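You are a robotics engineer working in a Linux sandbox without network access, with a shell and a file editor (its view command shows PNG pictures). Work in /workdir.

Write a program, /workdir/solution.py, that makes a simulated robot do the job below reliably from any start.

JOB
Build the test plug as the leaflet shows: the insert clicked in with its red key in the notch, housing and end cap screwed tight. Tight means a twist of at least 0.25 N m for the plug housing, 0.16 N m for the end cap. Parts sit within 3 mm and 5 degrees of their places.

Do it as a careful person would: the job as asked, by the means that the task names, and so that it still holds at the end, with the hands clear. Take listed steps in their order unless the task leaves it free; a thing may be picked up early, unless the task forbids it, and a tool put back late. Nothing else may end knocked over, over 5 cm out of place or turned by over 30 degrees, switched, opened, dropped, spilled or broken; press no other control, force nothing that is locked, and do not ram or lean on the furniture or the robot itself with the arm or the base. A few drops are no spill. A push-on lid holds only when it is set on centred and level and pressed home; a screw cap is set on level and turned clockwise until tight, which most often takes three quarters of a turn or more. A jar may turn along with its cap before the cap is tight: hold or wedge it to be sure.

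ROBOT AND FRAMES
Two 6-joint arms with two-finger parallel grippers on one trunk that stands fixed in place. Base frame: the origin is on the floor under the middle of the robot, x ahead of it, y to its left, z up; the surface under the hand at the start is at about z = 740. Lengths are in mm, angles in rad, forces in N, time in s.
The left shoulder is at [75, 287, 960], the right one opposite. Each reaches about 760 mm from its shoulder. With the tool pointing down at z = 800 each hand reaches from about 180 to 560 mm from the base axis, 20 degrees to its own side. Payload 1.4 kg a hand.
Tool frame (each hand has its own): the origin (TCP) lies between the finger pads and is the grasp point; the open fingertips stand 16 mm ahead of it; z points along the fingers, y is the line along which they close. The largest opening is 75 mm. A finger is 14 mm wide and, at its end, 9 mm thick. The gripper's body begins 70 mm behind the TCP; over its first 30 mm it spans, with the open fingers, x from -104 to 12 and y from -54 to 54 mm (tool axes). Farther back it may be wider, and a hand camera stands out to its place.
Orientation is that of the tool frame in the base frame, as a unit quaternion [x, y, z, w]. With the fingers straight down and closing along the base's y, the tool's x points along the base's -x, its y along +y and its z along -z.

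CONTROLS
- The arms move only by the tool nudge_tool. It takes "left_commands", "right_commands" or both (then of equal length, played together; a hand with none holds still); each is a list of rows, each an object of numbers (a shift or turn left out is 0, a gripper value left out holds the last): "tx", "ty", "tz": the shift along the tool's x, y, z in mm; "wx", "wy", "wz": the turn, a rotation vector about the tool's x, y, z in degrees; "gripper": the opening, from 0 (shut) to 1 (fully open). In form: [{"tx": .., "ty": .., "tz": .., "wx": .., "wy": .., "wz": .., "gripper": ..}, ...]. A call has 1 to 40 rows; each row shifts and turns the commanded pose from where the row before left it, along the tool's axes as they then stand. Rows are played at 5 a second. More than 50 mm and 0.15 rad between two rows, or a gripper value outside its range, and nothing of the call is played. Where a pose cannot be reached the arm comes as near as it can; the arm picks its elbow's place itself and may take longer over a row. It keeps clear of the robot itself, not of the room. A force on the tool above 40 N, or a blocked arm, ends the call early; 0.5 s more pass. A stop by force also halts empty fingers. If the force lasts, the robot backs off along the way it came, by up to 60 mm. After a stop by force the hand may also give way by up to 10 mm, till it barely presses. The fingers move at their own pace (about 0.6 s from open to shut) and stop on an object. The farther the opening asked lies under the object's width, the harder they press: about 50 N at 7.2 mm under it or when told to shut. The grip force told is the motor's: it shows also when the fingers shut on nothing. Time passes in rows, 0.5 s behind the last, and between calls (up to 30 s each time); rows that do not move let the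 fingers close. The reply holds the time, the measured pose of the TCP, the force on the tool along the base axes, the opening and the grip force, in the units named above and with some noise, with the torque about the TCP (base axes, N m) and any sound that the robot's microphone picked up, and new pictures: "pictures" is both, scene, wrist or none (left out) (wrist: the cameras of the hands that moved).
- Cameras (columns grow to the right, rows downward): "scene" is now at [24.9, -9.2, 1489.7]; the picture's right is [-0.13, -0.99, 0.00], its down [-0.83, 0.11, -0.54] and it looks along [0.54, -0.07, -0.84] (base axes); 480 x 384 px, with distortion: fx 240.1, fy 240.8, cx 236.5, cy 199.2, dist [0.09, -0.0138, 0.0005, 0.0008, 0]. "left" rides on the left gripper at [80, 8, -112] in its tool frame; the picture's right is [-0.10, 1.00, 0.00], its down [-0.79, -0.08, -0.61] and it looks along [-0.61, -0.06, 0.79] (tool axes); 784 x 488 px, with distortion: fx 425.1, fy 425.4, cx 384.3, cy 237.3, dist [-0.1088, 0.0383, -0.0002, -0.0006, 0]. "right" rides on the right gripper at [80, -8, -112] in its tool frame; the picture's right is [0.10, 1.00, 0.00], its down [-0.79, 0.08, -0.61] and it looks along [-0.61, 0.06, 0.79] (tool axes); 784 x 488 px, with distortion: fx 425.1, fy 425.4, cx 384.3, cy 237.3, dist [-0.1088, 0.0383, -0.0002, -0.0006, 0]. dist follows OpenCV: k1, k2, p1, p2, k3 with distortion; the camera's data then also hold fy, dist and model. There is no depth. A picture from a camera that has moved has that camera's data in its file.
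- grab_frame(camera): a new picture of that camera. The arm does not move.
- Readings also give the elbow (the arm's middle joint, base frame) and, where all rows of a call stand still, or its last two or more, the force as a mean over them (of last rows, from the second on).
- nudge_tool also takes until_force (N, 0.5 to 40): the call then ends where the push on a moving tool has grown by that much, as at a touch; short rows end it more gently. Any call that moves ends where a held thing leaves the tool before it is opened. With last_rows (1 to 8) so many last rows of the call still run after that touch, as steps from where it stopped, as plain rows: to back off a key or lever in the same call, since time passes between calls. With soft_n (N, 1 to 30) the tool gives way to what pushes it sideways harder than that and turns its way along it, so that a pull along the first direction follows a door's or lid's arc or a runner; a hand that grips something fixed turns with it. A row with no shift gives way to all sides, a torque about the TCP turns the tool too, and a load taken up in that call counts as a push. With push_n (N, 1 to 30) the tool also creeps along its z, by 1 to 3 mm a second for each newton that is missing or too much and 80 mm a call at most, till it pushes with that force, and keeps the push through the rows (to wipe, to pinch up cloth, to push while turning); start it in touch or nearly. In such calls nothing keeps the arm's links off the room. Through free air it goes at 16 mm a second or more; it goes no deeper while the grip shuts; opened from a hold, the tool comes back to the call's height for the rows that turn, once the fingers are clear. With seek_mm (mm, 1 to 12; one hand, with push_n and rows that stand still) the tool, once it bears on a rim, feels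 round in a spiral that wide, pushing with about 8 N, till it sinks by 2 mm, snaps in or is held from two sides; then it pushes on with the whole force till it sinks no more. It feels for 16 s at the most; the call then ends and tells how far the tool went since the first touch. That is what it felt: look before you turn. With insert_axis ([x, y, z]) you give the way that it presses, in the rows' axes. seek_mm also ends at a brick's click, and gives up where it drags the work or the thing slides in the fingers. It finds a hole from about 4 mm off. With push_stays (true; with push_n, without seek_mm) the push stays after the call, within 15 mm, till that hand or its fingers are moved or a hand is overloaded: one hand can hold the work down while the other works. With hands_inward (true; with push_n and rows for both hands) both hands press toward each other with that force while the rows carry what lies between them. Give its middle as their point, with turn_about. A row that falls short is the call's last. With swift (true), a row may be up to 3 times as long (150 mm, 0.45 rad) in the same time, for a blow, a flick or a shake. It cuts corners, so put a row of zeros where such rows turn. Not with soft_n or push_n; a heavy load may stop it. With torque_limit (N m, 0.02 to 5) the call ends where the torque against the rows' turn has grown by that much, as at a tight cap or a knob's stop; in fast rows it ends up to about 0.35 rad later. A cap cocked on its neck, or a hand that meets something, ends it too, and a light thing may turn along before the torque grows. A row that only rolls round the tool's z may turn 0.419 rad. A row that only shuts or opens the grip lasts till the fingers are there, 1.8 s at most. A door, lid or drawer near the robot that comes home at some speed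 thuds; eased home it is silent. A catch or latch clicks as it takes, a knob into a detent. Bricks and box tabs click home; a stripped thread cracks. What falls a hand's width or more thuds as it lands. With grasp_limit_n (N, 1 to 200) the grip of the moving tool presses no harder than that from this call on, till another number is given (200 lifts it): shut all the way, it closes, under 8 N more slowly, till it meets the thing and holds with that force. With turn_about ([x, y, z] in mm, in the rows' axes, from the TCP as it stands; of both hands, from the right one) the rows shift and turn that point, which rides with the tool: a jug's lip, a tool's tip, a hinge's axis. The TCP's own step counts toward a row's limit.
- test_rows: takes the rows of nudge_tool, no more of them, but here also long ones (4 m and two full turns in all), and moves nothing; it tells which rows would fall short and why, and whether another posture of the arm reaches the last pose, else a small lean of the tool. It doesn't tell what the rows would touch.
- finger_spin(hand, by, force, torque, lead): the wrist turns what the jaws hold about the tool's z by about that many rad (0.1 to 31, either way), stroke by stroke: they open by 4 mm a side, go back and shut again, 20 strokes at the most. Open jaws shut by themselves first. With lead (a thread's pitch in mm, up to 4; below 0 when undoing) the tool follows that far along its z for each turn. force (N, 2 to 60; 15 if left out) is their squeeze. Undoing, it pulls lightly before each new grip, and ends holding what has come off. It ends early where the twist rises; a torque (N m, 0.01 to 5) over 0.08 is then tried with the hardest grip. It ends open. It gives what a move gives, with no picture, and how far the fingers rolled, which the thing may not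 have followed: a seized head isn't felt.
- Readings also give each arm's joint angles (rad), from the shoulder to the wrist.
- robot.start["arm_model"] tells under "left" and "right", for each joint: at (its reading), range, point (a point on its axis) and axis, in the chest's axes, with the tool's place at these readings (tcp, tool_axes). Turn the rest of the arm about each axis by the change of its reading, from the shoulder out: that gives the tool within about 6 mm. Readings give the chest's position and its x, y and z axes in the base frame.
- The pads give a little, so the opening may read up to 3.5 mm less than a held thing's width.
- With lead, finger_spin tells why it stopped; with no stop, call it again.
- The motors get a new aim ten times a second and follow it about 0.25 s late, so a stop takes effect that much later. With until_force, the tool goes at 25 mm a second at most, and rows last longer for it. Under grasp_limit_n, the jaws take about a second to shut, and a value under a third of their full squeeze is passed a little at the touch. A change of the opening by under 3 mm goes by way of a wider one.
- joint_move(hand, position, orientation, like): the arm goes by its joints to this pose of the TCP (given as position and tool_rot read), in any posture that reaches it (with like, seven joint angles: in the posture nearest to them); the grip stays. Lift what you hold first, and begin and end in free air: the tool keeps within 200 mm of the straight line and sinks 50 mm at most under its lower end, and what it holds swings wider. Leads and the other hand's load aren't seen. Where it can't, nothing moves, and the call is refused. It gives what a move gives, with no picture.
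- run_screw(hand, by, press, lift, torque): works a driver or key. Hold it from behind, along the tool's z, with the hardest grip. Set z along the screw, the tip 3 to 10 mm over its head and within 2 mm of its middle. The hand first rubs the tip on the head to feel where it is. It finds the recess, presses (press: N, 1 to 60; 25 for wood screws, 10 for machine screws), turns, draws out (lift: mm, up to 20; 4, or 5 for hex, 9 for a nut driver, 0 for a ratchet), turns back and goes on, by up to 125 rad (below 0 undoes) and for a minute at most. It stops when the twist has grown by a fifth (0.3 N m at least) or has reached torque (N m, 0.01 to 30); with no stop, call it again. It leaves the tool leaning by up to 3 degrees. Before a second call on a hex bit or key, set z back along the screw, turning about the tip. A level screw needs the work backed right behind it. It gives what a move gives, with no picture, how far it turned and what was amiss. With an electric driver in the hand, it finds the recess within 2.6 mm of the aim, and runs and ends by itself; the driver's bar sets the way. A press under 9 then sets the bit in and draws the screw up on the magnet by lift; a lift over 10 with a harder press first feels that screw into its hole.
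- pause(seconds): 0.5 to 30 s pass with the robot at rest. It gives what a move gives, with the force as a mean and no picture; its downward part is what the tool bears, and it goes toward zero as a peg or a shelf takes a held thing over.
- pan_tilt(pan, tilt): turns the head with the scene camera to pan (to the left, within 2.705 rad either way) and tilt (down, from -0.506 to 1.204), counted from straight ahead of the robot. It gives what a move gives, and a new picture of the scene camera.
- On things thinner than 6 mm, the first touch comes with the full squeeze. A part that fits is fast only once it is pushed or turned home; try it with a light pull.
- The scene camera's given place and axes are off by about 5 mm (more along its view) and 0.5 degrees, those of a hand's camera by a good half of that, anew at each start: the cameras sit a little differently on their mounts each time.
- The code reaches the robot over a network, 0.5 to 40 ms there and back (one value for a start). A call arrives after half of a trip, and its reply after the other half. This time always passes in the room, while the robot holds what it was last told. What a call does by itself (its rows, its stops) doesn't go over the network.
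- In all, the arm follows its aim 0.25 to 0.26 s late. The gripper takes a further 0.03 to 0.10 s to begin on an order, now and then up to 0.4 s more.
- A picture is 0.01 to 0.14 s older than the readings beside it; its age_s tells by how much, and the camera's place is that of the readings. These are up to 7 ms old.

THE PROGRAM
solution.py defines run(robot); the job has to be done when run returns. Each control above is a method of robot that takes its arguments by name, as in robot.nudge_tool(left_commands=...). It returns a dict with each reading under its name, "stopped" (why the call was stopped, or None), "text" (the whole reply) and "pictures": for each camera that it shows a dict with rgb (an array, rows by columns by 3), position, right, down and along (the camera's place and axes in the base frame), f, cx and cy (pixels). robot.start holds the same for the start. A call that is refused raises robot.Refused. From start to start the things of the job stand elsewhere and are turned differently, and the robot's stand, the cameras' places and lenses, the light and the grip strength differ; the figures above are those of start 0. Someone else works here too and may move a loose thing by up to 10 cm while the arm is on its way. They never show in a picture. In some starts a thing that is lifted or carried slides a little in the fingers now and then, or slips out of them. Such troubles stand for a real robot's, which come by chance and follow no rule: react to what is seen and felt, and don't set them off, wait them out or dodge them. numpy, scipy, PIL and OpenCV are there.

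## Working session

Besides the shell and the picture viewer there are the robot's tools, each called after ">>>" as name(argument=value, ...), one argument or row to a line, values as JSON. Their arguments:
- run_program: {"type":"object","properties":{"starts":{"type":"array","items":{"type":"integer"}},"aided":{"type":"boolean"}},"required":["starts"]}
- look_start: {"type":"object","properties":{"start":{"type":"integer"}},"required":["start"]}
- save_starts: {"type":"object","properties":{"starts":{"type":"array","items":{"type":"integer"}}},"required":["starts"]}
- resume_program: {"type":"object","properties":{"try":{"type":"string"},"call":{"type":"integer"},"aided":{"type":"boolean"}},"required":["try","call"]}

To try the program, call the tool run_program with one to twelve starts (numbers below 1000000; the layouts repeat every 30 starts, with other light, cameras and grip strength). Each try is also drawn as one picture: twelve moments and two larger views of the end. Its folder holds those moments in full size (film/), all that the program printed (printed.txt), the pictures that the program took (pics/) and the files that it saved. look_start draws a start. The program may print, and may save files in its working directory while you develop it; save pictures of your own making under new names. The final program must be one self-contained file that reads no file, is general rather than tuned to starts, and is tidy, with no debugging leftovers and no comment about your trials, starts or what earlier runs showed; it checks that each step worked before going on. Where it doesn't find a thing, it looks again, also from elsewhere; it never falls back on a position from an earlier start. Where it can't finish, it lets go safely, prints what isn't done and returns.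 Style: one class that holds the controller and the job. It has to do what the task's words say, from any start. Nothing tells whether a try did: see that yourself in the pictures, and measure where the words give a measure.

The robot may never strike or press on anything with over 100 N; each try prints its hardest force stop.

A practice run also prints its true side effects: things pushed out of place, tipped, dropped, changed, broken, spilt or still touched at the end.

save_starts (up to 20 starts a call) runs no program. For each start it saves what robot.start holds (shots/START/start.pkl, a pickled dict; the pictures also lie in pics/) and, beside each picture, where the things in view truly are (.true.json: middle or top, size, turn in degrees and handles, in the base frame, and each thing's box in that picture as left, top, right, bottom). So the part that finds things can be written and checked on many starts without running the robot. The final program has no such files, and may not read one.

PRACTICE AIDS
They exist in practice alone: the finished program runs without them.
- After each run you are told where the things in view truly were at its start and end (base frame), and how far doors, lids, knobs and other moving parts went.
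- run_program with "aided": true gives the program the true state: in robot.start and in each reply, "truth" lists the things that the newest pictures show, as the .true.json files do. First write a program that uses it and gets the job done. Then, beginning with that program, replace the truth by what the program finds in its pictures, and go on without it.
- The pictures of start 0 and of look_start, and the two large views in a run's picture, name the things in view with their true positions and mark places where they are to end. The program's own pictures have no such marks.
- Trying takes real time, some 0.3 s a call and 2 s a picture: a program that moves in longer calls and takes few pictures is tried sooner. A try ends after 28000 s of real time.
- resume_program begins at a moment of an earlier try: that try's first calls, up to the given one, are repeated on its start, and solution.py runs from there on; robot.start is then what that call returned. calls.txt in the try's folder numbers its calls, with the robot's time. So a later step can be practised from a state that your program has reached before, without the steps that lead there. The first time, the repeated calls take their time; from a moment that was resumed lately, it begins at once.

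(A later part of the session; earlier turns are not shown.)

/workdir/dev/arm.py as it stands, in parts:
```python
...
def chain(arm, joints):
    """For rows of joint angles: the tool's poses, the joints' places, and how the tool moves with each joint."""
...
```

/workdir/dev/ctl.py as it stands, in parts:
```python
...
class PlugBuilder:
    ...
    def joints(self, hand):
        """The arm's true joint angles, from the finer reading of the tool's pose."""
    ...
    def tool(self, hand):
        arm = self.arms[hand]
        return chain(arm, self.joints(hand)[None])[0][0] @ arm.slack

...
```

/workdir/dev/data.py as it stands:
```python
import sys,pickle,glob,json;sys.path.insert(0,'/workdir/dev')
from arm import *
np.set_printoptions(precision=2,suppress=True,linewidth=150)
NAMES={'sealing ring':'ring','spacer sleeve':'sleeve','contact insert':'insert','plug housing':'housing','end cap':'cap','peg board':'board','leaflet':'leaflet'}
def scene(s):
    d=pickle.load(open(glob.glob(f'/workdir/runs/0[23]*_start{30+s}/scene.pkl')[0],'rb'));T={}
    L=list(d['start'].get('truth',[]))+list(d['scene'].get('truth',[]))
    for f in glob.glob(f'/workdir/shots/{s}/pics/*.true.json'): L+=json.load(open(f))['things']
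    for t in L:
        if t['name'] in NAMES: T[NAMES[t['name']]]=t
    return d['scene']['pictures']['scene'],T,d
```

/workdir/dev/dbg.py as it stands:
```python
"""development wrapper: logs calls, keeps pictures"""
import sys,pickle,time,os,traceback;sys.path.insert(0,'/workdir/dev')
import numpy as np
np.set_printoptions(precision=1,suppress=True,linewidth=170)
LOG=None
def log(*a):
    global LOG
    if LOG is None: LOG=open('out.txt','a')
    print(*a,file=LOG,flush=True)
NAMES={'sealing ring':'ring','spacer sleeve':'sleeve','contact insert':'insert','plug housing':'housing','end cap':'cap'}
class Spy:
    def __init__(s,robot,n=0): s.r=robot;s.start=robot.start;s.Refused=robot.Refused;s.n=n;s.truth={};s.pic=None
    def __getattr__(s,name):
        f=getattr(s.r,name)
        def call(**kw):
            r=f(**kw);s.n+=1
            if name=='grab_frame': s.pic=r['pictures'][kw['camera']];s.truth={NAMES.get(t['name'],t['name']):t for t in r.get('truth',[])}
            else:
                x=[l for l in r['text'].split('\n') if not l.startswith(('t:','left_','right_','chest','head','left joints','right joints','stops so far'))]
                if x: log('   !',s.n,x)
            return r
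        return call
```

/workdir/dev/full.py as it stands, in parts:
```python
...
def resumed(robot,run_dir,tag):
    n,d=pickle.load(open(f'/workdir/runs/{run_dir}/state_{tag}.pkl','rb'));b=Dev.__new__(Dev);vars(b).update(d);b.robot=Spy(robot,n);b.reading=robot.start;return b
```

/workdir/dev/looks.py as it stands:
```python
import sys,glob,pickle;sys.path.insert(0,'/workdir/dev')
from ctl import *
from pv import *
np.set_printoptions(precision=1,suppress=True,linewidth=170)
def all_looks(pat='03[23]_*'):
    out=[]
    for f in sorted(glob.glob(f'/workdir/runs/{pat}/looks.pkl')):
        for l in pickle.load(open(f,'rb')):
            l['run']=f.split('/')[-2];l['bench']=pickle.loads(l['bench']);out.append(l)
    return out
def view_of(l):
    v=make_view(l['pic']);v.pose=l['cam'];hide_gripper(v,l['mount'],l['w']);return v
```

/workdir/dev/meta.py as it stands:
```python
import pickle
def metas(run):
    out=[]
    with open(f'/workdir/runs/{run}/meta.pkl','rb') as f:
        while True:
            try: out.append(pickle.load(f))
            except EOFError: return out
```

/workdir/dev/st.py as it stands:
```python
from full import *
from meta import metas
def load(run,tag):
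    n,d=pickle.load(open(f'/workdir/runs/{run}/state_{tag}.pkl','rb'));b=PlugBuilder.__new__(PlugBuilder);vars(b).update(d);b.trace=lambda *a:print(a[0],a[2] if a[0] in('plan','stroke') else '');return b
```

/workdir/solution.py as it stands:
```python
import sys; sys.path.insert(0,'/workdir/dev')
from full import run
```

View /workdir/runs/054_start170/film.png

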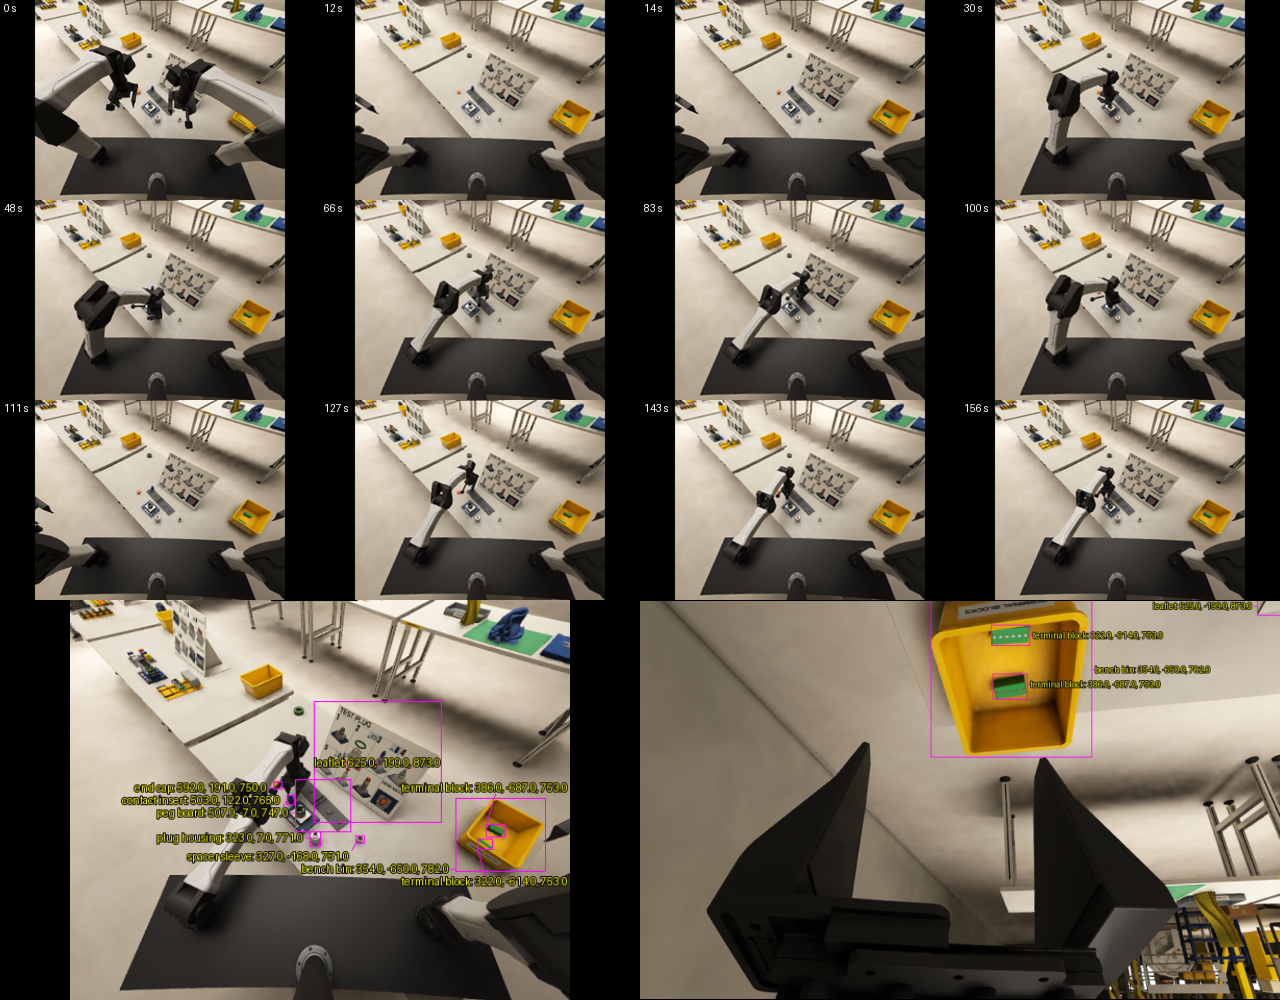

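```bash
cd /workdir; ls runs/054_start170/film; sed -n 44,62p runs/054_start170/calls.txt; sed -n '/^def cheapest_way/,/^def /p' dev/*.py | head -60; cat dev/room.py; cat > dev/x_st.py <<'EOF'
from full import *
def run(robot):
    b=resumed(robot,'054_start170','insert');h='left'
    log(robot.start['text']);log('tool',b.tool(h)[:3,3],b.tool(h)[:3,2],b.joints(h)*10)
    pickle.dump({k:v for k,v in robot.start.items() if k!='pictures'},open('reading.pkl','wb'))
    b.robot.grab_frame(camera='left');b.robot.grab_frame(camera='scene');log(b.robot.truth)
    log(b.robot.pause(seconds=1)['text'])
EOF
printf "import sys; sys.path.insert(0,'/workdir/dev')\nfrom x_st import run\n" > solution.py
```

```text
00_0s.png
01_12s.png
02_14s.png
03_30s.png
04_48s.png
05_66s.png
06_83s.png
07_100s.png
08_111s.png
09_127s.png
10_143s.png
11_156s.png
44 127.1 s grab_frame
45 130.2 s nudge_tool
46 130.2 s grab_frame
47 131.6 s nudge_tool
48 132.7 s nudge_tool
49 135.0 s nudge_tool
50 136.9 s nudge_tool
51 138.1 s nudge_tool
52 139.9 s nudge_tool
53 141.6 s nudge_tool
54 143.1 s nudge_tool
55 145.1 s nudge_tool
56 146.9 s nudge_tool
57 148.6 s nudge_tool
58 150.2 s nudge_tool
59 152.2 s nudge_tool
60 154.1 s nudge_tool
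61 155.8 s nudge_tool
def cheapest_way(cost, level):
    """The flat indices of the cheapest way through a grid of stages and levels, which begins and ends at a level."""
    index = np.arange(cost.size).reshape(cost.shape)
    moves = [(index[:, :-1], index[:, 1:]), (index[:, 1:], index[:, :-1]), (index[:-1], index[1:]),
             (index[:-1, :-1], index[1:, 1:]), (index[:-1, 1:], index[1:, :-1])]
    starts, ends = (np.concatenate([part.ravel() for part in side]) for side in zip(*moves))
    graph = csr_matrix((cost.ravel()[ends], (starts, ends)), shape=(cost.size, cost.size))
    before, way = dijkstra(graph, indices=index[0, level], return_predecessors=True)[1], [index[-1, level]]
    while before[way[0]] >= 0:
        way.insert(0, before[way[0]])
    return way
'''
r.save()
n=Ed('near.py')
n.rep('''    fits, found = [], sorted(found, key=lambda pair: -pair[0])
    while found and len(fits) < 16:
        _, pose = found.pop(0)
        found = [(rating, other) for rating, other in found
''','''    fits, poses = [], [frame((SEATS[name] + rise) * UP) for rise in (0, 8)] + [pose for _, pose in sorted(found, key=lambda pair: -pair[0])]
    while poses and len(fits) < 18:
        pose = poses.pop(0)
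        poses = [other for other in poses
''')
n.save()
c=Ed('ctl.py')
c.rep("tips=-8.0","tips=-10.5")
c.rep('''                         block(bench.fixture, 31, 37''','''                         block(bench.leaflet @ frame((-130, 0, 0)), 65, 216, 0, 100),
                         block(bench.fixture, 31, 37''')
c.between('''        balls, floor, dip = hand_balls(''','''        if gap < 0:
            raise RuntimeError(f"there is no clear way''','''        balls, floor, dip = hand_balls(max(self.opening(hand), opening or 0)), [block(frame(), 2000, 2000, 0, TABLE + 45)], 0
        if self.held:
            balls = np.vstack([balls, np.pad(hull_of(self.held.name, self.held.pose)[::3], ((0, 0), (0, 1)))])
            floor, dip = self.ground(), 6
        rises, ways = 14.0 * np.arange(-dip, 16), []
        up, down = (solve(arm, raised(chain(arm, joints[None])[0][0], rises), joints, 0.01)[0] for joints in (start, goal))
        up[dip], down[dip] = start, goal
        stages = np.linspace(0, 1, 5 + int(np.linalg.norm((goal - start) * (30, 30, 25, 15, 15, 10))))
        for fold in (0, 0.3, 0.6, 1):
            grid = np.linspace(up, down, len(stages))
            grid[..., 1:] += (FOLDED[1:] - grid[..., 1:]) * fold * np.minimum(1, 1.3 * np.sin(np.pi * stages))[:, None, None]
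            gaps, heights = (self.room(hand, grid.reshape(-1, 6), balls, some).reshape(len(stages), -1) for some in (self.obstacles(), floor))
            cost = 1 + np.maximum(heights, 0) / (30 if self.held else 300) + (np.maximum(30 - np.minimum(gaps, heights + 5), 0) / 4) ** 2
            way = cheapest_way(cost, dip)
            ways.append((gaps.ravel()[way].min() - min(gaps[0, dip] - 15, gaps[-1, dip] - 15, 0), grid.reshape(-1, 6)[way]))
            if ways[-1][0] > 12:
                break
        gap, way = max(ways, key=lambda way: way[0])
''')
c.rep('''        if gap < 0:
            raise RuntimeError(f"there is no clear way''','''        if gap < 3:
            raise RuntimeError(f"there is no clear way''')
c.rep('''            if result.merit > PARTS[name].score:
                self.note(name, result.pose)''','''            if (np.abs(apply(inverse(self.bench.fixture), middle_of(name, result.pose))[:2]) < (55, 70)).all():
                break
            if result.merit > PARTS[name].score:
                self.note(name, result.pose)''')
c.between('''    def shows_seated(self''','''        result = self.refit(view, name, self.bench.fixture @ seat''','''    def align(self, view, name):
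        """Sets a picture's camera right by the fixture, leaving out where a part may be on the plug. Returns whether it did."""
        rest, seat = SimpleNamespace(**{**vars(view), "hidden": view.hidden.copy()}), frame((SEATS[name] + 3) * UP)
        hide(rest, hull_of(name, inverse(view.pose) @ self.bench.fixture @ seat), 8)
from near import *

DOWN = np.diag([-1.0, 1.0, -1.0, 1.0])
AZIMUTHS = np.radians(np.arange(0, 360, 15))
TILTS = np.radians((np.arange(0, 360, 5) + 180) % 360 - 180)


def pointing(azimuth, tilt):
    """The tool with its camera looking along the azimuth, and its fingers tilted that way from straight down."""
    azimuth, tilt = (np.asarray(angle, float)[..., None] for angle in (azimuth, tilt))
    return frame(rotvec=azimuth * UP) @ frame(rotvec=tilt * (0, -1, 0)) @ DOWN


def raised(pose, height):
    return frame(np.asarray(height, float)[..., None] * UP) @ pose


def block(pose, x, y, low, high, radius=0.0):
    """An obstacle: a box of half widths x and y, grown sideways by a radius."""
    return inverse(pose @ frame((0, 0, (low + high) / 2))), np.array([x, y, (high - low) / 2]), radius


def clearance(points, obstacles):
    """The distance of each point from the nearest obstacle."""
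    nearest = np.full(points.shape[:-1], 1e3, np.float32)
    for to_local, half, radius in obstacles:
        x, y, z = np.moveaxis(np.abs(points @ np.float32(to_local[:3, :3].T) + np.float32(to_local[:3, 3])) - np.float32(half), -1, 0)
        side = np.hypot(np.maximum(x, 0), np.maximum(y, 0)) + np.minimum(np.maximum(x, y), 0) - np.float32(radius)
        nearest = np.minimum(nearest, np.hypot(np.maximum(side, 0), np.maximum(z, 0)) + np.minimum(np.maximum(side, z), 0))
    return nearest


def hand_balls(opening):
    """Balls (x, y, z, radius) in the tool's axes that fill the fingers, the gripper's body and the camera."""
    finger = [(5.2, 0, 16, 0), (-5.3, 0, 16, 0), (6, 3, 16, 0), (-5, 3, 16, 0), (6, 5, 2, 0), (-8, 5, 2, 1), (-17, 1, 3, 1),
              (6, 8, -12, 1), (-12, 8, -12, 2), (-30, 2, -12, 2), (9, 12, -30, 3), (-18, 12, -30, 3), (-45, 4, -29, 3),
              (13, 18, -52, 5), (-20, 18, -52, 5), (-62, 8, -50, 5)]
    fingers = [(x, side * (y + opening / 2), z, radius) for x, y, z, radius in finger for side in (-1, 1)]
    body = [(x, y, -80, 14) for x in (-94, -70, -46, -22, 2) for y in (-44, -15, 15, 44)]
    camera = [(80, -8, -112, 15), (80, 8, -112, 15), (55, 0, -116, 18), (28, 0, -120, 20)]
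    return np.array(fingers + body + camera + [(-44, 0, -125, 58), (-44, 0, -170, 55)], float)


def cheapest_way(cost, level):
    """The flat indices of the cheapest way through a grid of stages and levels, which begins and ends at a level."""
    index = np.arange(cost.size).reshape(cost.shape)
    moves = [(index[:, :-1], index[:, 1:]), (index[:, 1:], index[:, :-1]), (index[:-1], index[1:]),
             (index[:-1, :-1], index[1:, 1:]), (index[:-1, 1:], index[1:, :-1])]
    starts, ends = (np.concatenate([part.ravel() for part in side]) for side in zip(*moves))
    graph = csr_matrix((cost.ravel()[ends], (starts, ends)), shape=(cost.size, cost.size))
    before, way = dijkstra(graph, indices=index[0, level], return_predecessors=True)[1], [index[-1, level]]
    while before[way[0]] >= 0:
        way.insert(0, before[way[0]])
    return way
```

>>> resume_program(
  try="054_start170",
  call=48,
  aided=true,
)

```text
start 170: the program ran to its end; ended at 134 s after 3 calls; force stops 0; side effects: plug insert is still touched; picture: runs/055_start170/film.png
truly, at the start (base frame, mm): sealing ring middle [507.0, -7.0, 757.0], turned -140.0 degrees; spacer sleeve middle [327.0, -168.0, 751.0], turned 103.0 degrees; contact insert middle [631.0, 64.0, 771.0], turned -162.0 degrees; plug housing middle [323.0, 7.0, 771.0], turned 61.0 degrees; end cap middle [592.0, 191.0, 750.0], turned -64.0 degrees; peg board middle [507.0, -7.0, 747.0], turned -140.0 degrees; leaflet middle [625.0, -199.0, 873.0], turned -132.0 degrees
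truly, at the end (base frame, mm): spacer sleeve middle [327.0, -168.0, 751.0], turned 103.0 degrees; contact insert middle [633.0, 64.0, 771.0], turned -162.0 degrees; plug housing middle [323.0, 7.0, 771.0], turned 61.0 degrees; end cap middle [592.0, 191.0, 750.0], turned -64.0 degrees; peg board middle [507.0, -7.0, 747.0], turned -140.0 degrees; leaflet middle [625.0, -199.0, 873.0], turned -132.0 degrees; terminal block middle [322.0, -614.0, 753.0], turned -140.0 degrees; bench bin middle [354.0, -650.0, 782.0], turned -135.0 degrees; terminal block middle [386.0, -687.0, 753.0], turned -130.0 degrees
```

>>> resume_program(
  try="054_start170",
  call=49,
  aided=true,
)

```text
start 170: the program ran to its end; ended at 136 s after 3 calls; force stops 1, the hardest at 40 N; side effects: plug insert is still touched; picture: runs/056_start170/film.png
truly, at the start (base frame, mm): sealing ring middle [507.0, -7.0, 757.0], turned -140.0 degrees; spacer sleeve middle [327.0, -168.0, 751.0], turned 103.0 degrees; contact insert middle [631.0, 64.0, 771.0], turned -162.0 degrees; plug housing middle [323.0, 7.0, 771.0], turned 61.0 degrees; end cap middle [592.0, 191.0, 750.0], turned -64.0 degrees; peg board middle [507.0, -7.0, 747.0], turned -140.0 degrees; leaflet middle [625.0, -199.0, 873.0], turned -132.0 degrees
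truly, at the end (base frame, mm): spacer sleeve middle [327.0, -168.0, 751.0], turned 103.0 degrees; contact insert middle [620.0, 70.0, 779.0], turned -162.0 degrees; plug housing middle [323.0, 7.0, 771.0], turned 61.0 degrees; end cap middle [592.0, 191.0, 750.0], turned -64.0 degrees; peg board middle [507.0, -7.0, 747.0], turned -140.0 degrees; leaflet middle [625.0, -199.0, 873.0], turned -132.0 degrees; terminal block middle [322.0, -614.0, 753.0], turned -140.0 degrees; bench bin middle [354.0, -650.0, 782.0], turned -135.0 degrees; terminal block middle [386.0, -687.0, 753.0], turned -130.0 degrees
```

```bash
cd /workdir; cut -c1-400 runs/055_start170/out.txt | grep -v "^right\|^chest\|^head"; echo; cut -c1-400 runs/056_start170/out.txt | grep -v "^right\|^chest\|^head"; ls runs/055_start170/pics runs/056_start170/pics | grep png; rm -f view/a.png; python3 - <<'EOF'
import cv2,glob,numpy as np
a=[cv2.imread(sorted(glob.glob(f'runs/{r}_start170/pics/*left.png'))[-1])[::-1,::-1] for r in ('055','056')]
cv2.imwrite('view/a.png',np.hstack(a))
EOF
```

```text
t: 132.8
left_position: [634.2, 56.6, 798.8]
left_tool_rot: [0.206, 0.936, -0.06, 0.279]
left_ft_force: [6.4, -3.2, 2.3]
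left_mean force: [1.28, -0.71, 1.09]
left_moment: [0.1, 0.07, 0.03]
left_gripper_width: 24.4
left_grip_force: 53.0
left_joint angles: [0.4, 1.337, 0.0, 0.463, 0.763, 1.555, -0.03]
left_elbow: [316.4, 188.6, 1021.0]
left joints allow a turn about the tool's z of: [2.094, -2.094]
tool [624.1  70.6 788.8] [ 0.5 -0.2 -0.9] [ 3.9 13.4  4.6  8.2 15.6 -0.2]
{'ring': {'name': 'sealing ring', 'centre': [425.0, 71.0, 804.0], 'size': [42.0, 42.0, 4.0], 'yaw': -170.0, 'tilt': 0, 'foot_top_z': [802.0, 806.0]}, 'sleeve': {'name': 'spacer sleeve', 'centre': [327.0, -168.0, 751.0], 'size': [25.0, 25.0, 22.0], 'yaw': 103.0, 'tilt': 0, 'foot_top_z': [740.0, 762.0]}, 'insert': {'name': 'contact insert', 'centre': [632.0, 64.0, 771.0], 'size': [26.0, 29.0, 50.0],
t: 134.4
left_position: [634.2, 56.6, 798.9]
left_tool_rot: [0.206, 0.936, -0.06, 0.279]
left_ft_force: [7.2, -2.9, 1.3]
left_mean force: [5.99, -2.7, 0.94]
left_moment: [0.08, 0.05, 0.05]
left_gripper_width: 24.4
left_grip_force: 53.2
left_joint angles: [0.4, 1.337, 0.0, 0.464, 0.763, 1.555, -0.03]
left_elbow: [316.4, 188.6, 1021.0]

t: 134.7
left_position: [625.0, 60.8, 809.7]
left_tool_rot: [0.207, 0.941, -0.057, 0.261]
left_ft_force: [-26.0, 10.4, 0.1]
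left_moment: [0.04, -0.02, 0.01]
left_gripper_width: 24.4
left_grip_force: 52.8
left_joint angles: [0.398, 1.318, 0.0, 0.445, 0.838, 1.555, -0.03]
left_elbow: [315.8, 193.7, 1026.0]
left joints allow a turn about the tool's z of: [2.094, -2.094]
tool [614.7  74.7 800.3] [ 0.4 -0.2 -0.9] [ 3.9 13.2  4.5  8.9 15.6 -0.2]
{'sleeve': {'name': 'spacer sleeve', 'centre': [327.0, -168.0, 751.0], 'size': [25.0, 25.0, 22.0], 'yaw': 103.0, 'tilt': 0, 'foot_top_z': [740.0, 762.0]}, 'insert': {'name': 'contact insert', 'centre': [617.0, 71.0, 777.0], 'size': [26.0, 29.0, 50.0], 'yaw': -162.0, 'tilt': 3, 'foot_top_z': [751.0, 802.0]}, 'housing': {'name': 'plug housing', 'centre': [323.0, 7.0, 771.0], 'size': [42.0, 42.0, 62.
   ! 39 ['stopped (left hand): the force on the tool passed its limit at 40 N (the readings are from after the stop); the commanded pose is now the measured one']
t: 135.6
left_position: [619.2, 61.5, 797.1]
left_tool_rot: [0.209, 0.945, -0.053, 0.246]
left_ft_force: [8.8, -3.5, -0.7]
left_mean force: [-34.77, 14.42, -2.26]
left_moment: [0.02, 0.04, 0.04]
left_gripper_width: 24.4
left_grip_force: 53.2
left_joint angles: [0.401, 1.34, 0.0, 0.44, 0.853, 1.557, -0.031]
left_elbow: [315.9, 191.4, 1020.7]
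stops so far: 1, the hardest at 40 N
stopped (left hand): the force on the tool passed its limit at 40 N (the readings are from after the stop); the commanded pose is now the measured one
066_left.png
067_scene.png
068_left.png
069_scene.png
```

View /workdir/view/a.png

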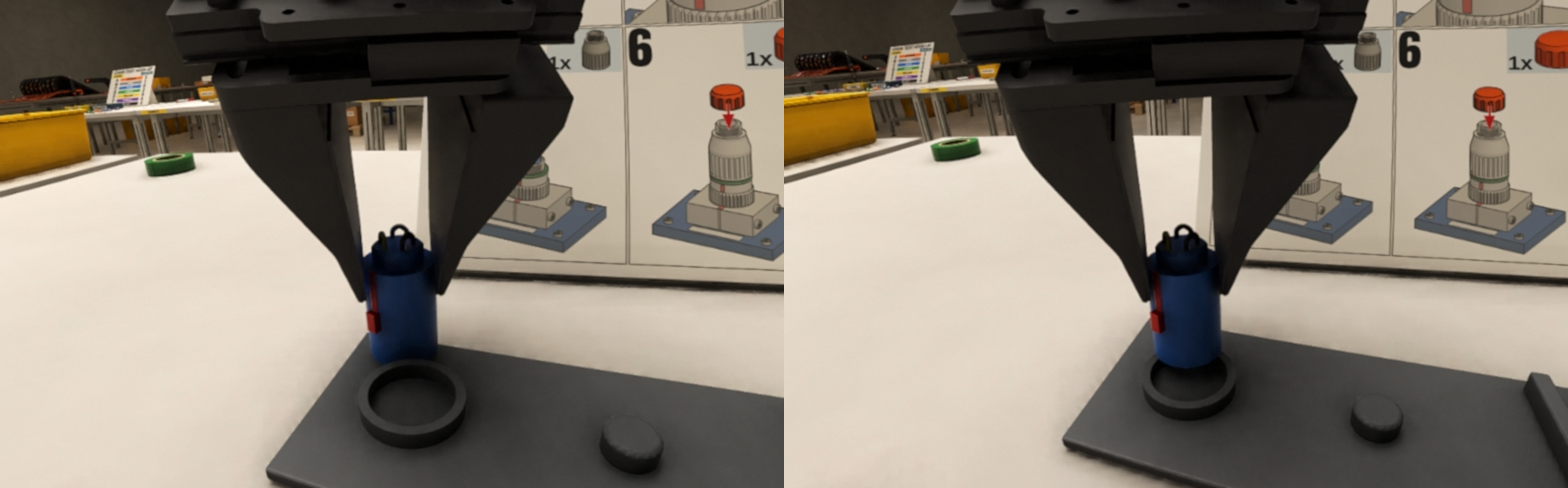

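```bash
cd /workdir; cat dev/arm.py; cat > dev/t170.py <<'EOF'
from st import *
from scipy.spatial.transform import Rotation
b=load('054_start170','insert');arm=b.arms['left']
print(arm.low,arm.high,arm.errors*100)
for r in ('055','056'):
    b.reading=pickle.load(open(f'/workdir/runs/{r}_start170/reading.pkl','rb'));q=b.joints('left')-arm.errors
    P,pl,mo=chain(arm,q[None]);J=mo[0]*(1e-3,1e-3,1e-3,1,1,1)
    w=np.r_[b.reading['left_ft_force'],b.reading['left_moment']]
    print(np.round(q,2).tolist(),'tau',np.round(J@w,2).tolist());print(np.linalg.inv(J)[:3])
for e in (0.3,0.35,0.4,0.45,0.5,0.55,0.6,0.7,0.8,1,1.4):
    q[2]=e;P,pl,mo=chain(arm,q[None]);J=mo[0]*(1e-3,1e-3,1e-3,1,1,1)
    print(e,np.linalg.norm(np.linalg.inv(J)[:3],axis=0),np.linalg.norm(pl[0,3]-pl[0,1]))
EOF
python3 dev/t170.py
```

```text
from vis import *


def make_arm(model, chest):
    used = [i for i, axis in enumerate(model["axis"]) if np.any(axis)]
    low, high = np.array(model["range"])[used].T
    return SimpleNamespace(used=used, zero=np.array(model["at"])[used], low=low, high=high, errors=np.zeros(6),
                           points=apply(chest, np.array(model["point"])[used]),
                           axes=unit(np.array(model["axis"])[used] @ chest[:3, :3].T),
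                           tool=chest @ frame_of_axes(model["tcp"], model["tool_axes"]))


def chain(arm, joints):
    """For rows of joint angles: the tool's poses, the joints' places, and how the tool moves with each joint."""
    pose, places, axes = np.tile(np.eye(4), (len(joints), 1, 1)), [], []
    for point, axis, angle in zip(arm.points, arm.axes, (joints - arm.zero).T):
        places.append(pose[:, :3, :3] @ point + pose[:, :3, 3])
        axes.append(pose[:, :3, :3] @ axis)
        turn = frame(rotvec=angle[:, None] * axis)
        turn[:, :3, 3] = point - turn[:, :3, :3] @ point
        pose = pose @ turn
    pose, places, axes = pose @ arm.tool, np.stack(places, axis=1), np.stack(axes, axis=1)
    return pose, places, np.concatenate([np.cross(axes, pose[:, None, :3, 3] - places), axes], axis=2)


def bearing(vectors):
    return np.arctan2(vectors[..., 1], vectors[..., 0])


def solve(arm, poses, seed=None, margin=0.06):
    """True joint angles for an array of tool poses, and which poses they reach within the joints' ranges."""
    joints = np.zeros((len(poses), 6)) + ((0, 0.4, 1.7, 0.9, 1.57, 0) if seed is None else seed)
    if seed is None:
        swing = bearing(poses[:, :3, 3] - arm.points[0]) - bearing(arm.points[3] - arm.points[0])
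        joints[:, 0] = arm.zero[0] + arm.axes[0, 2] * ((swing + np.pi) % (2 * np.pi) - np.pi)
    scale, missed = np.array([1, 1, 1, 200, 200, 200.0]), np.ones(len(poses), bool)
    for _ in range(24):
        index = np.flatnonzero(missed)
        if not len(index):
            break
        tools, _, motion = chain(arm, joints[index])
        gap, motion = gap_between(tools, poses[index]) * scale, motion * scale
        step = np.linalg.solve(motion @ np.swapaxes(motion, 1, 2) + 100 * np.eye(6), motion @ gap[..., None])[..., 0]
        step /= np.maximum(np.abs(step).max(axis=1, keepdims=True) / 0.5, 1)
        joints[index] = np.clip(joints[index] + step, arm.low + arm.errors + margin, arm.high + arm.errors - margin)
        missed[index] = np.linalg.norm(gap, axis=1) > 0.1
    return joints, ~missed
[-2.6 -1.5  0.  -1.5  0.  -2.1] [3.  2.1 3.1 1.5 3.1 2.1] [-1.3  0.5  0.3  5.3  0.2  0.7]
[0.4, 1.34, 0.46, 0.76, 1.55, -0.03] tau [0.25, -2.44, -2.28, -1.72, -0.0, 0.0]
[[ -0.7  15.9 -32.   16.2  -0.4  -0.6]
 [ -1.6  -6.7  13.4  -6.8  -0.9  -1.4]
 [  0.    0.2  -4.4   4.2   0.    0. ]]
[0.4, 1.32, 0.44, 0.84, 1.55, -0.03] tau [0.33, 4.15, 6.02, 6.39, -0.06, 0.05]
[[ -0.7  17.2 -34.7  17.5  -0.4  -0.6]
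 [ -1.6  -7.2  14.5  -7.3  -0.8  -1.4]
 [ -0.    0.9  -5.8   4.9   0.   -0. ]]
0.3 [  1.8  63.1 129.1  66.1   1.1   1.4] 515.9599681195193
0.35 [ 1.8 34.5 70.5 36.1  1.   1.4] 515.411549193227
0.4 [ 1.8 23.8 48.5 24.9  1.   1.5] 514.5411847242567
0.45 [ 1.8 18.2 37.  19.   0.9  1.5] 513.3494195260586
0.5 [ 1.8 14.7 29.9 15.4  0.8  1.6] 511.8369996056507
0.55 [ 1.8 12.4 25.1 13.   0.8  1.6] 510.00487170572916
0.6 [ 1.8 10.8 21.6 11.3  0.7  1.7] 507.85418272378035
0.7 [ 1.8  8.5 17.   8.9  0.5  1.8] 502.6027055356472
0.8 [ 1.9  7.1 14.   7.5  0.3  1.9] 496.0957165489823
1 [ 2.   5.5 10.5  5.8  0.   2. ] 479.3834817016222
1.4 [2.5 4.1 7.1 4.3 1.  2.3] 431.81496810451785
```

```bash
cd /workdir; sed -n '/== sleeve/,$p' runs/054_start151/out.txt | grep -v twin | cut -c1-150 | head -60; cat dev/tplan.py; rm -f view/a.png; python3 - <<'EOF'
import cv2,glob,numpy as np
a=cv2.imread('runs/054_start151/film.png');print(a.shape);cv2.imwrite('view/a.png',a[600:,:640])
EOF
```

```text
== sleeve call 70 t 202 setbacks 0
74 examine l s 0.44/1.00 [ 197.3 -203.7  743.7] [13.6 11.4] 
78 examine r s 0.53/1.00 [466.2 -35.  757.2] [55.3 14.9] 
78 again r s 0.41/0.94 [513.6 -99.6 748.9] [-18.3  -0.4] 
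82 examine r s 0.40/1.00 [ 423.7 -179.2  759.7] [-40.5 -40. ] 
86 examine r s 0.41/1.00 [ 411.1 -197.1  758.5] [40.1 40.8] 
90 examine r s 0.41/1.00 [ 510.9 -106.9  751.8] [13.1  7.5] 
90 again r s 0.42/0.94 [ 515.1 -106.2  751.5] [-14.4   4.5] 
96 examine r s 0.74/1.00 [ 537.  -243.6  755.7] [-37.2 -43.5] 
96 plan sleeve inf left az 0 tilt 0 
96 ERROR neither hand can get at the sleeve
== sleeve call 98 t 327 setbacks 1
102 examine r s 0.38/1.00 [469.4 -51.6 741.9] [-7.3 12.3] 
102 again r s 0.37/0.74 [455.2 -44.6 740. ] [ 0.7 -1.6] 
108 examine r s 0.40/1.00 [492.1 -91.2 744.7] [-0.4  0.4] 
112 examine r s 0.41/1.00 [ 376.5 -181.4  748.4] [18.1  1.7] 
114 examine r s 0.74/1.00 [ 533.7 -259.3  750.5] [30.9 47.7] 
116 examine r s 0.70/1.00 [ 521.1 -265.3  752.7] [48.1 30.3] 
123 examine l s 0.49/1.00 [514.4 -56.6 746.8] [ 11.5 -13.3] 
123 again l s 0.46/0.87 [523.  -55.8 752.4] [ 38.8 -42.2] 
130 examine r s 0.54/1.00 [ 541.7 -312.8  750.9] [-43.8 -37. ] 
138 examine r s 0.52/1.00 [326.1  -4.8 751.2] [-55.2 -15.1] 
142 examine r s 0.54/1.00 [312.9  -3.4 745.4] [11.8 19.1] 
142 ERROR the sleeve was not found
== sleeve call 144 t 510 setbacks 2
150 survey sleeve m 0.61 s 0.62/1.00 rel [-15.3 -62.   18.6] mid [361.5  -9.  758.6] tilt 106 TRUE ([182.0, -214.0, 751.0], 0)  f0.84/0.67 f0.87/0.58 
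150 plan sleeve inf left az 0 tilt 0 
152 examine r h 0.72/1.00 [495.7 -54.  744. ] [-11.   11.8] 
152 plan housing 7.4 right az 0 tilt 0 ('PUT', array([449.4,  -5.7, 774. ]))
154 pick housing r h 0.70/1.00 [495.  -50.7 746.7] [-10.9  12. ] 
156 pick housing r h 0.71/1.00 [494.9 -50.3 746.9] [-10.9  12.1] 
158 pick housing r h 0.70/1.00 [495.7 -52.6 746.4] [-10.8  12.1] 
170 examine l s 0.45/1.00 [348.5 -44.9 746.8] [-0.6  3.1]  h0.72/0.82
170 again l s 0.64/1.00 [361.5 -46.4 755. ] [-56.4 -10.2] 
174 examine l h 0.76/1.00 [446.3  -2.9 739.6] [ 0.1 -0.3] 
176 examine l s 0.43/1.00 [ 379.9 -175.1  745.3] [ -0.6 -19.8] 
180 examine l s 0.79/1.00 [502.1 -76.8 753.9] [ 22.4 -22.8] 
180 plan sleeve 6.0 right az 0 tilt 25 
181 ERROR the right arm does not reach
== sleeve call 183 t 673 setbacks 3
189 survey sleeve m 0.60 s 0.60/1.00 rel [56.7 -3.3 10.4] mid [283.   -0.8 756.8] tilt 70 TRUE ([182.0, -214.0, 751.0], 0)  f0.83/0.62 f0.84/0.67 f0.8
189 plan sleeve inf left az 0 tilt 0 
189 ERROR neither hand can get at the sleeve
== sleeve call 191 t 728 setbacks 4
197 survey sleeve m 0.47 s 0.59/1.00 rel [-33.2 -23.   43.2] mid [347.2 -35.5 789.7] tilt 69 TRUE ([182.0, -214.0, 751.0], 0)  f0.90/0.64 f0.87/0.49 f
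201 examine r s 0.44/1.00 [ 409.2 -194.9  758.2] [38.7 42. ] 
205 examine r s 0.48/1.00 [501.6 -70.8 756.4] [-35.9  44. ] 
211 examine r s 0.42/1.00 [491.3 -90.9 744.6] [-0.4  0.7] 
217 examine r s 0.66/1.00 [479.6  26.7 752.1] [-26.6 -50.7] 
217 again r s 0.42/1.00 [450.9  44.9 752.3] [-24.3 -51.9] 
223 examine r s 0.67/0.84 [ 449.8 -349.7  743.9] [  5.2 -19.8] 
223 plan sleeve inf left az 0 tilt 0 
225 examine r c 0.79/1.00 [ 326.7 -304.   740.6] [  4.8 -15. ] 
225 plan cap 8.1 right az 195 tilt -15 ('PUT', array([387.2,  55.6, 761.7]))
227 pick cap r c 0.77/1.00 [ 326.8 -302.   744.7] [  5.7 -14.3] 
229 pick cap r c 0.78/1.00 [ 326.7 -301.6  744.3] [  6.1 -14.5] 
231 pick cap r c 0.81/1.00 [ 326.4 -300.9  744.6] [  6.3 -14.7] 
242 examine r s 0.71/1.00 [ 445.  -339.5  747.1] [  6.6 -21.4]  h0.81/0.68
242 plan sleeve inf left az 0 tilt 0 
242 ERROR neither hand can get at the sleeve
from data import *
from ctl import *
import time
S=pickle.load(open('/workdir/dev/scenes.pkl','rb'))
LY={8:(-140,0),9:(0,0),22:(0,0)}
from looks import all_looks,view_of
L=all_looks();lying={}
for i,s in((37,9),(57,22),(32,8)):
    l=L[i];lying[s]=recognise(view_of(l),'insert',l['guess'][:3,3],32).pose
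for s in (map(int,sys.argv[1:]) if sys.argv[1:] else range(30)):
    pic,T,d=scene(s);B,F,Lf,K=S[s];st=pickle.load(open(f'/workdir/shots/{s}/start.pkl','rb'))
    b=PlugBuilder(SimpleNamespace(start=st));b.bench=SimpleNamespace(board=B,fixture=F,leaflet=Lf,brink=K,shift=np.zeros(3),first=F);out=[]
    def tr(tag,v,x):
        if tag=='plan': out.append('%s %.0f %s t%.0f%s'%(x[0][0],x[1],x[2][0],x[4],'' if x[5] is None else ' PUT'))
        if tag=='stroke': out.append('(%s t%d n%d)'%(x[0][0],x[1][2],x[2]))
    b.trace=tr
    for n in PARTS:
        if n not in T: continue
        c=np.array(T[n]['centre'],float);P=frame([c[0],c[1],b.support(n,c)],UP*np.radians(T[n]['yaw']-90))
        if n=='insert' and s in lying: P=lying[s];P=frame(c-middle_of(n,P))@P;P=raised(P,740-hull_of(n,P)[:,2].min())
        b.known[n]=b.loose[n]=P
    t=time.time()
    for n in PARTS:
        try:
            if n in b.known: b.plan(n,False)
        except RuntimeError as e: pass
        b.known.pop(n,0);b.loose.pop(n,0);b.built[n]=SEATS[n]
        if PARTS[n].torque: b.choose_stroke(n)
    print(s,' | '.join(out),'%.0fs'%(time.time()-t),flush=True)
(1000, 1280, 3)
```

View /workdir/view/a.png

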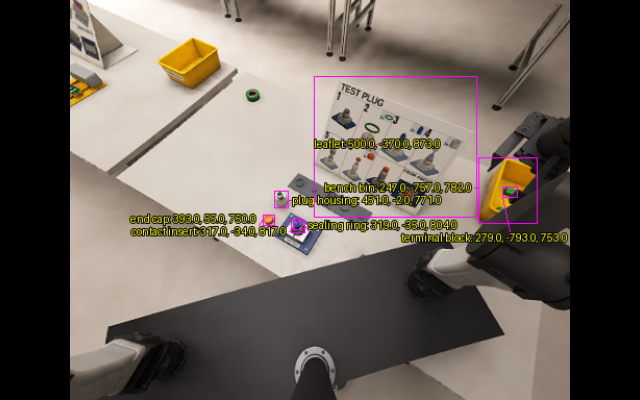

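```bash
cd /workdir; rm -f view/a.png; python3 - <<'EOF'
import cv2,numpy as np
ims=[cv2.resize(cv2.imread(f'runs/054_start151/ov{n:03d}.jpg'),None,fx=0.66,fy=0.66,interpolation=cv2.INTER_AREA) for n in (74,96,114,180,223,170)]
cv2.imwrite('view/a.png',np.vstack([np.hstack(ims[:3]),np.hstack(ims[3:])]))
EOF
sed -n '/^def hide_scenery/,$p' dev/scene.py
```

```text
def hide_scenery(view, fixture, leaflet, height):
    to_camera = inverse(view.pose)
    hide(view, apply(to_camera @ fixture, grid_of((-50, 50), (-65, 65), (-FOOT, PLATE))), 1)
    hide(view, apply(to_camera @ fixture, grid_of((-30, 30), (-36, 36), (PLATE, BLOCK))), 1)
    hide(view, apply(to_camera @ fixture, drum(22, BLOCK, height)), 1)
    hide(view, apply(to_camera @ leaflet, on_sheet([(y, z) for y in (-218, 0, 218) for z in (-8, 150, 310)])), 1)
```

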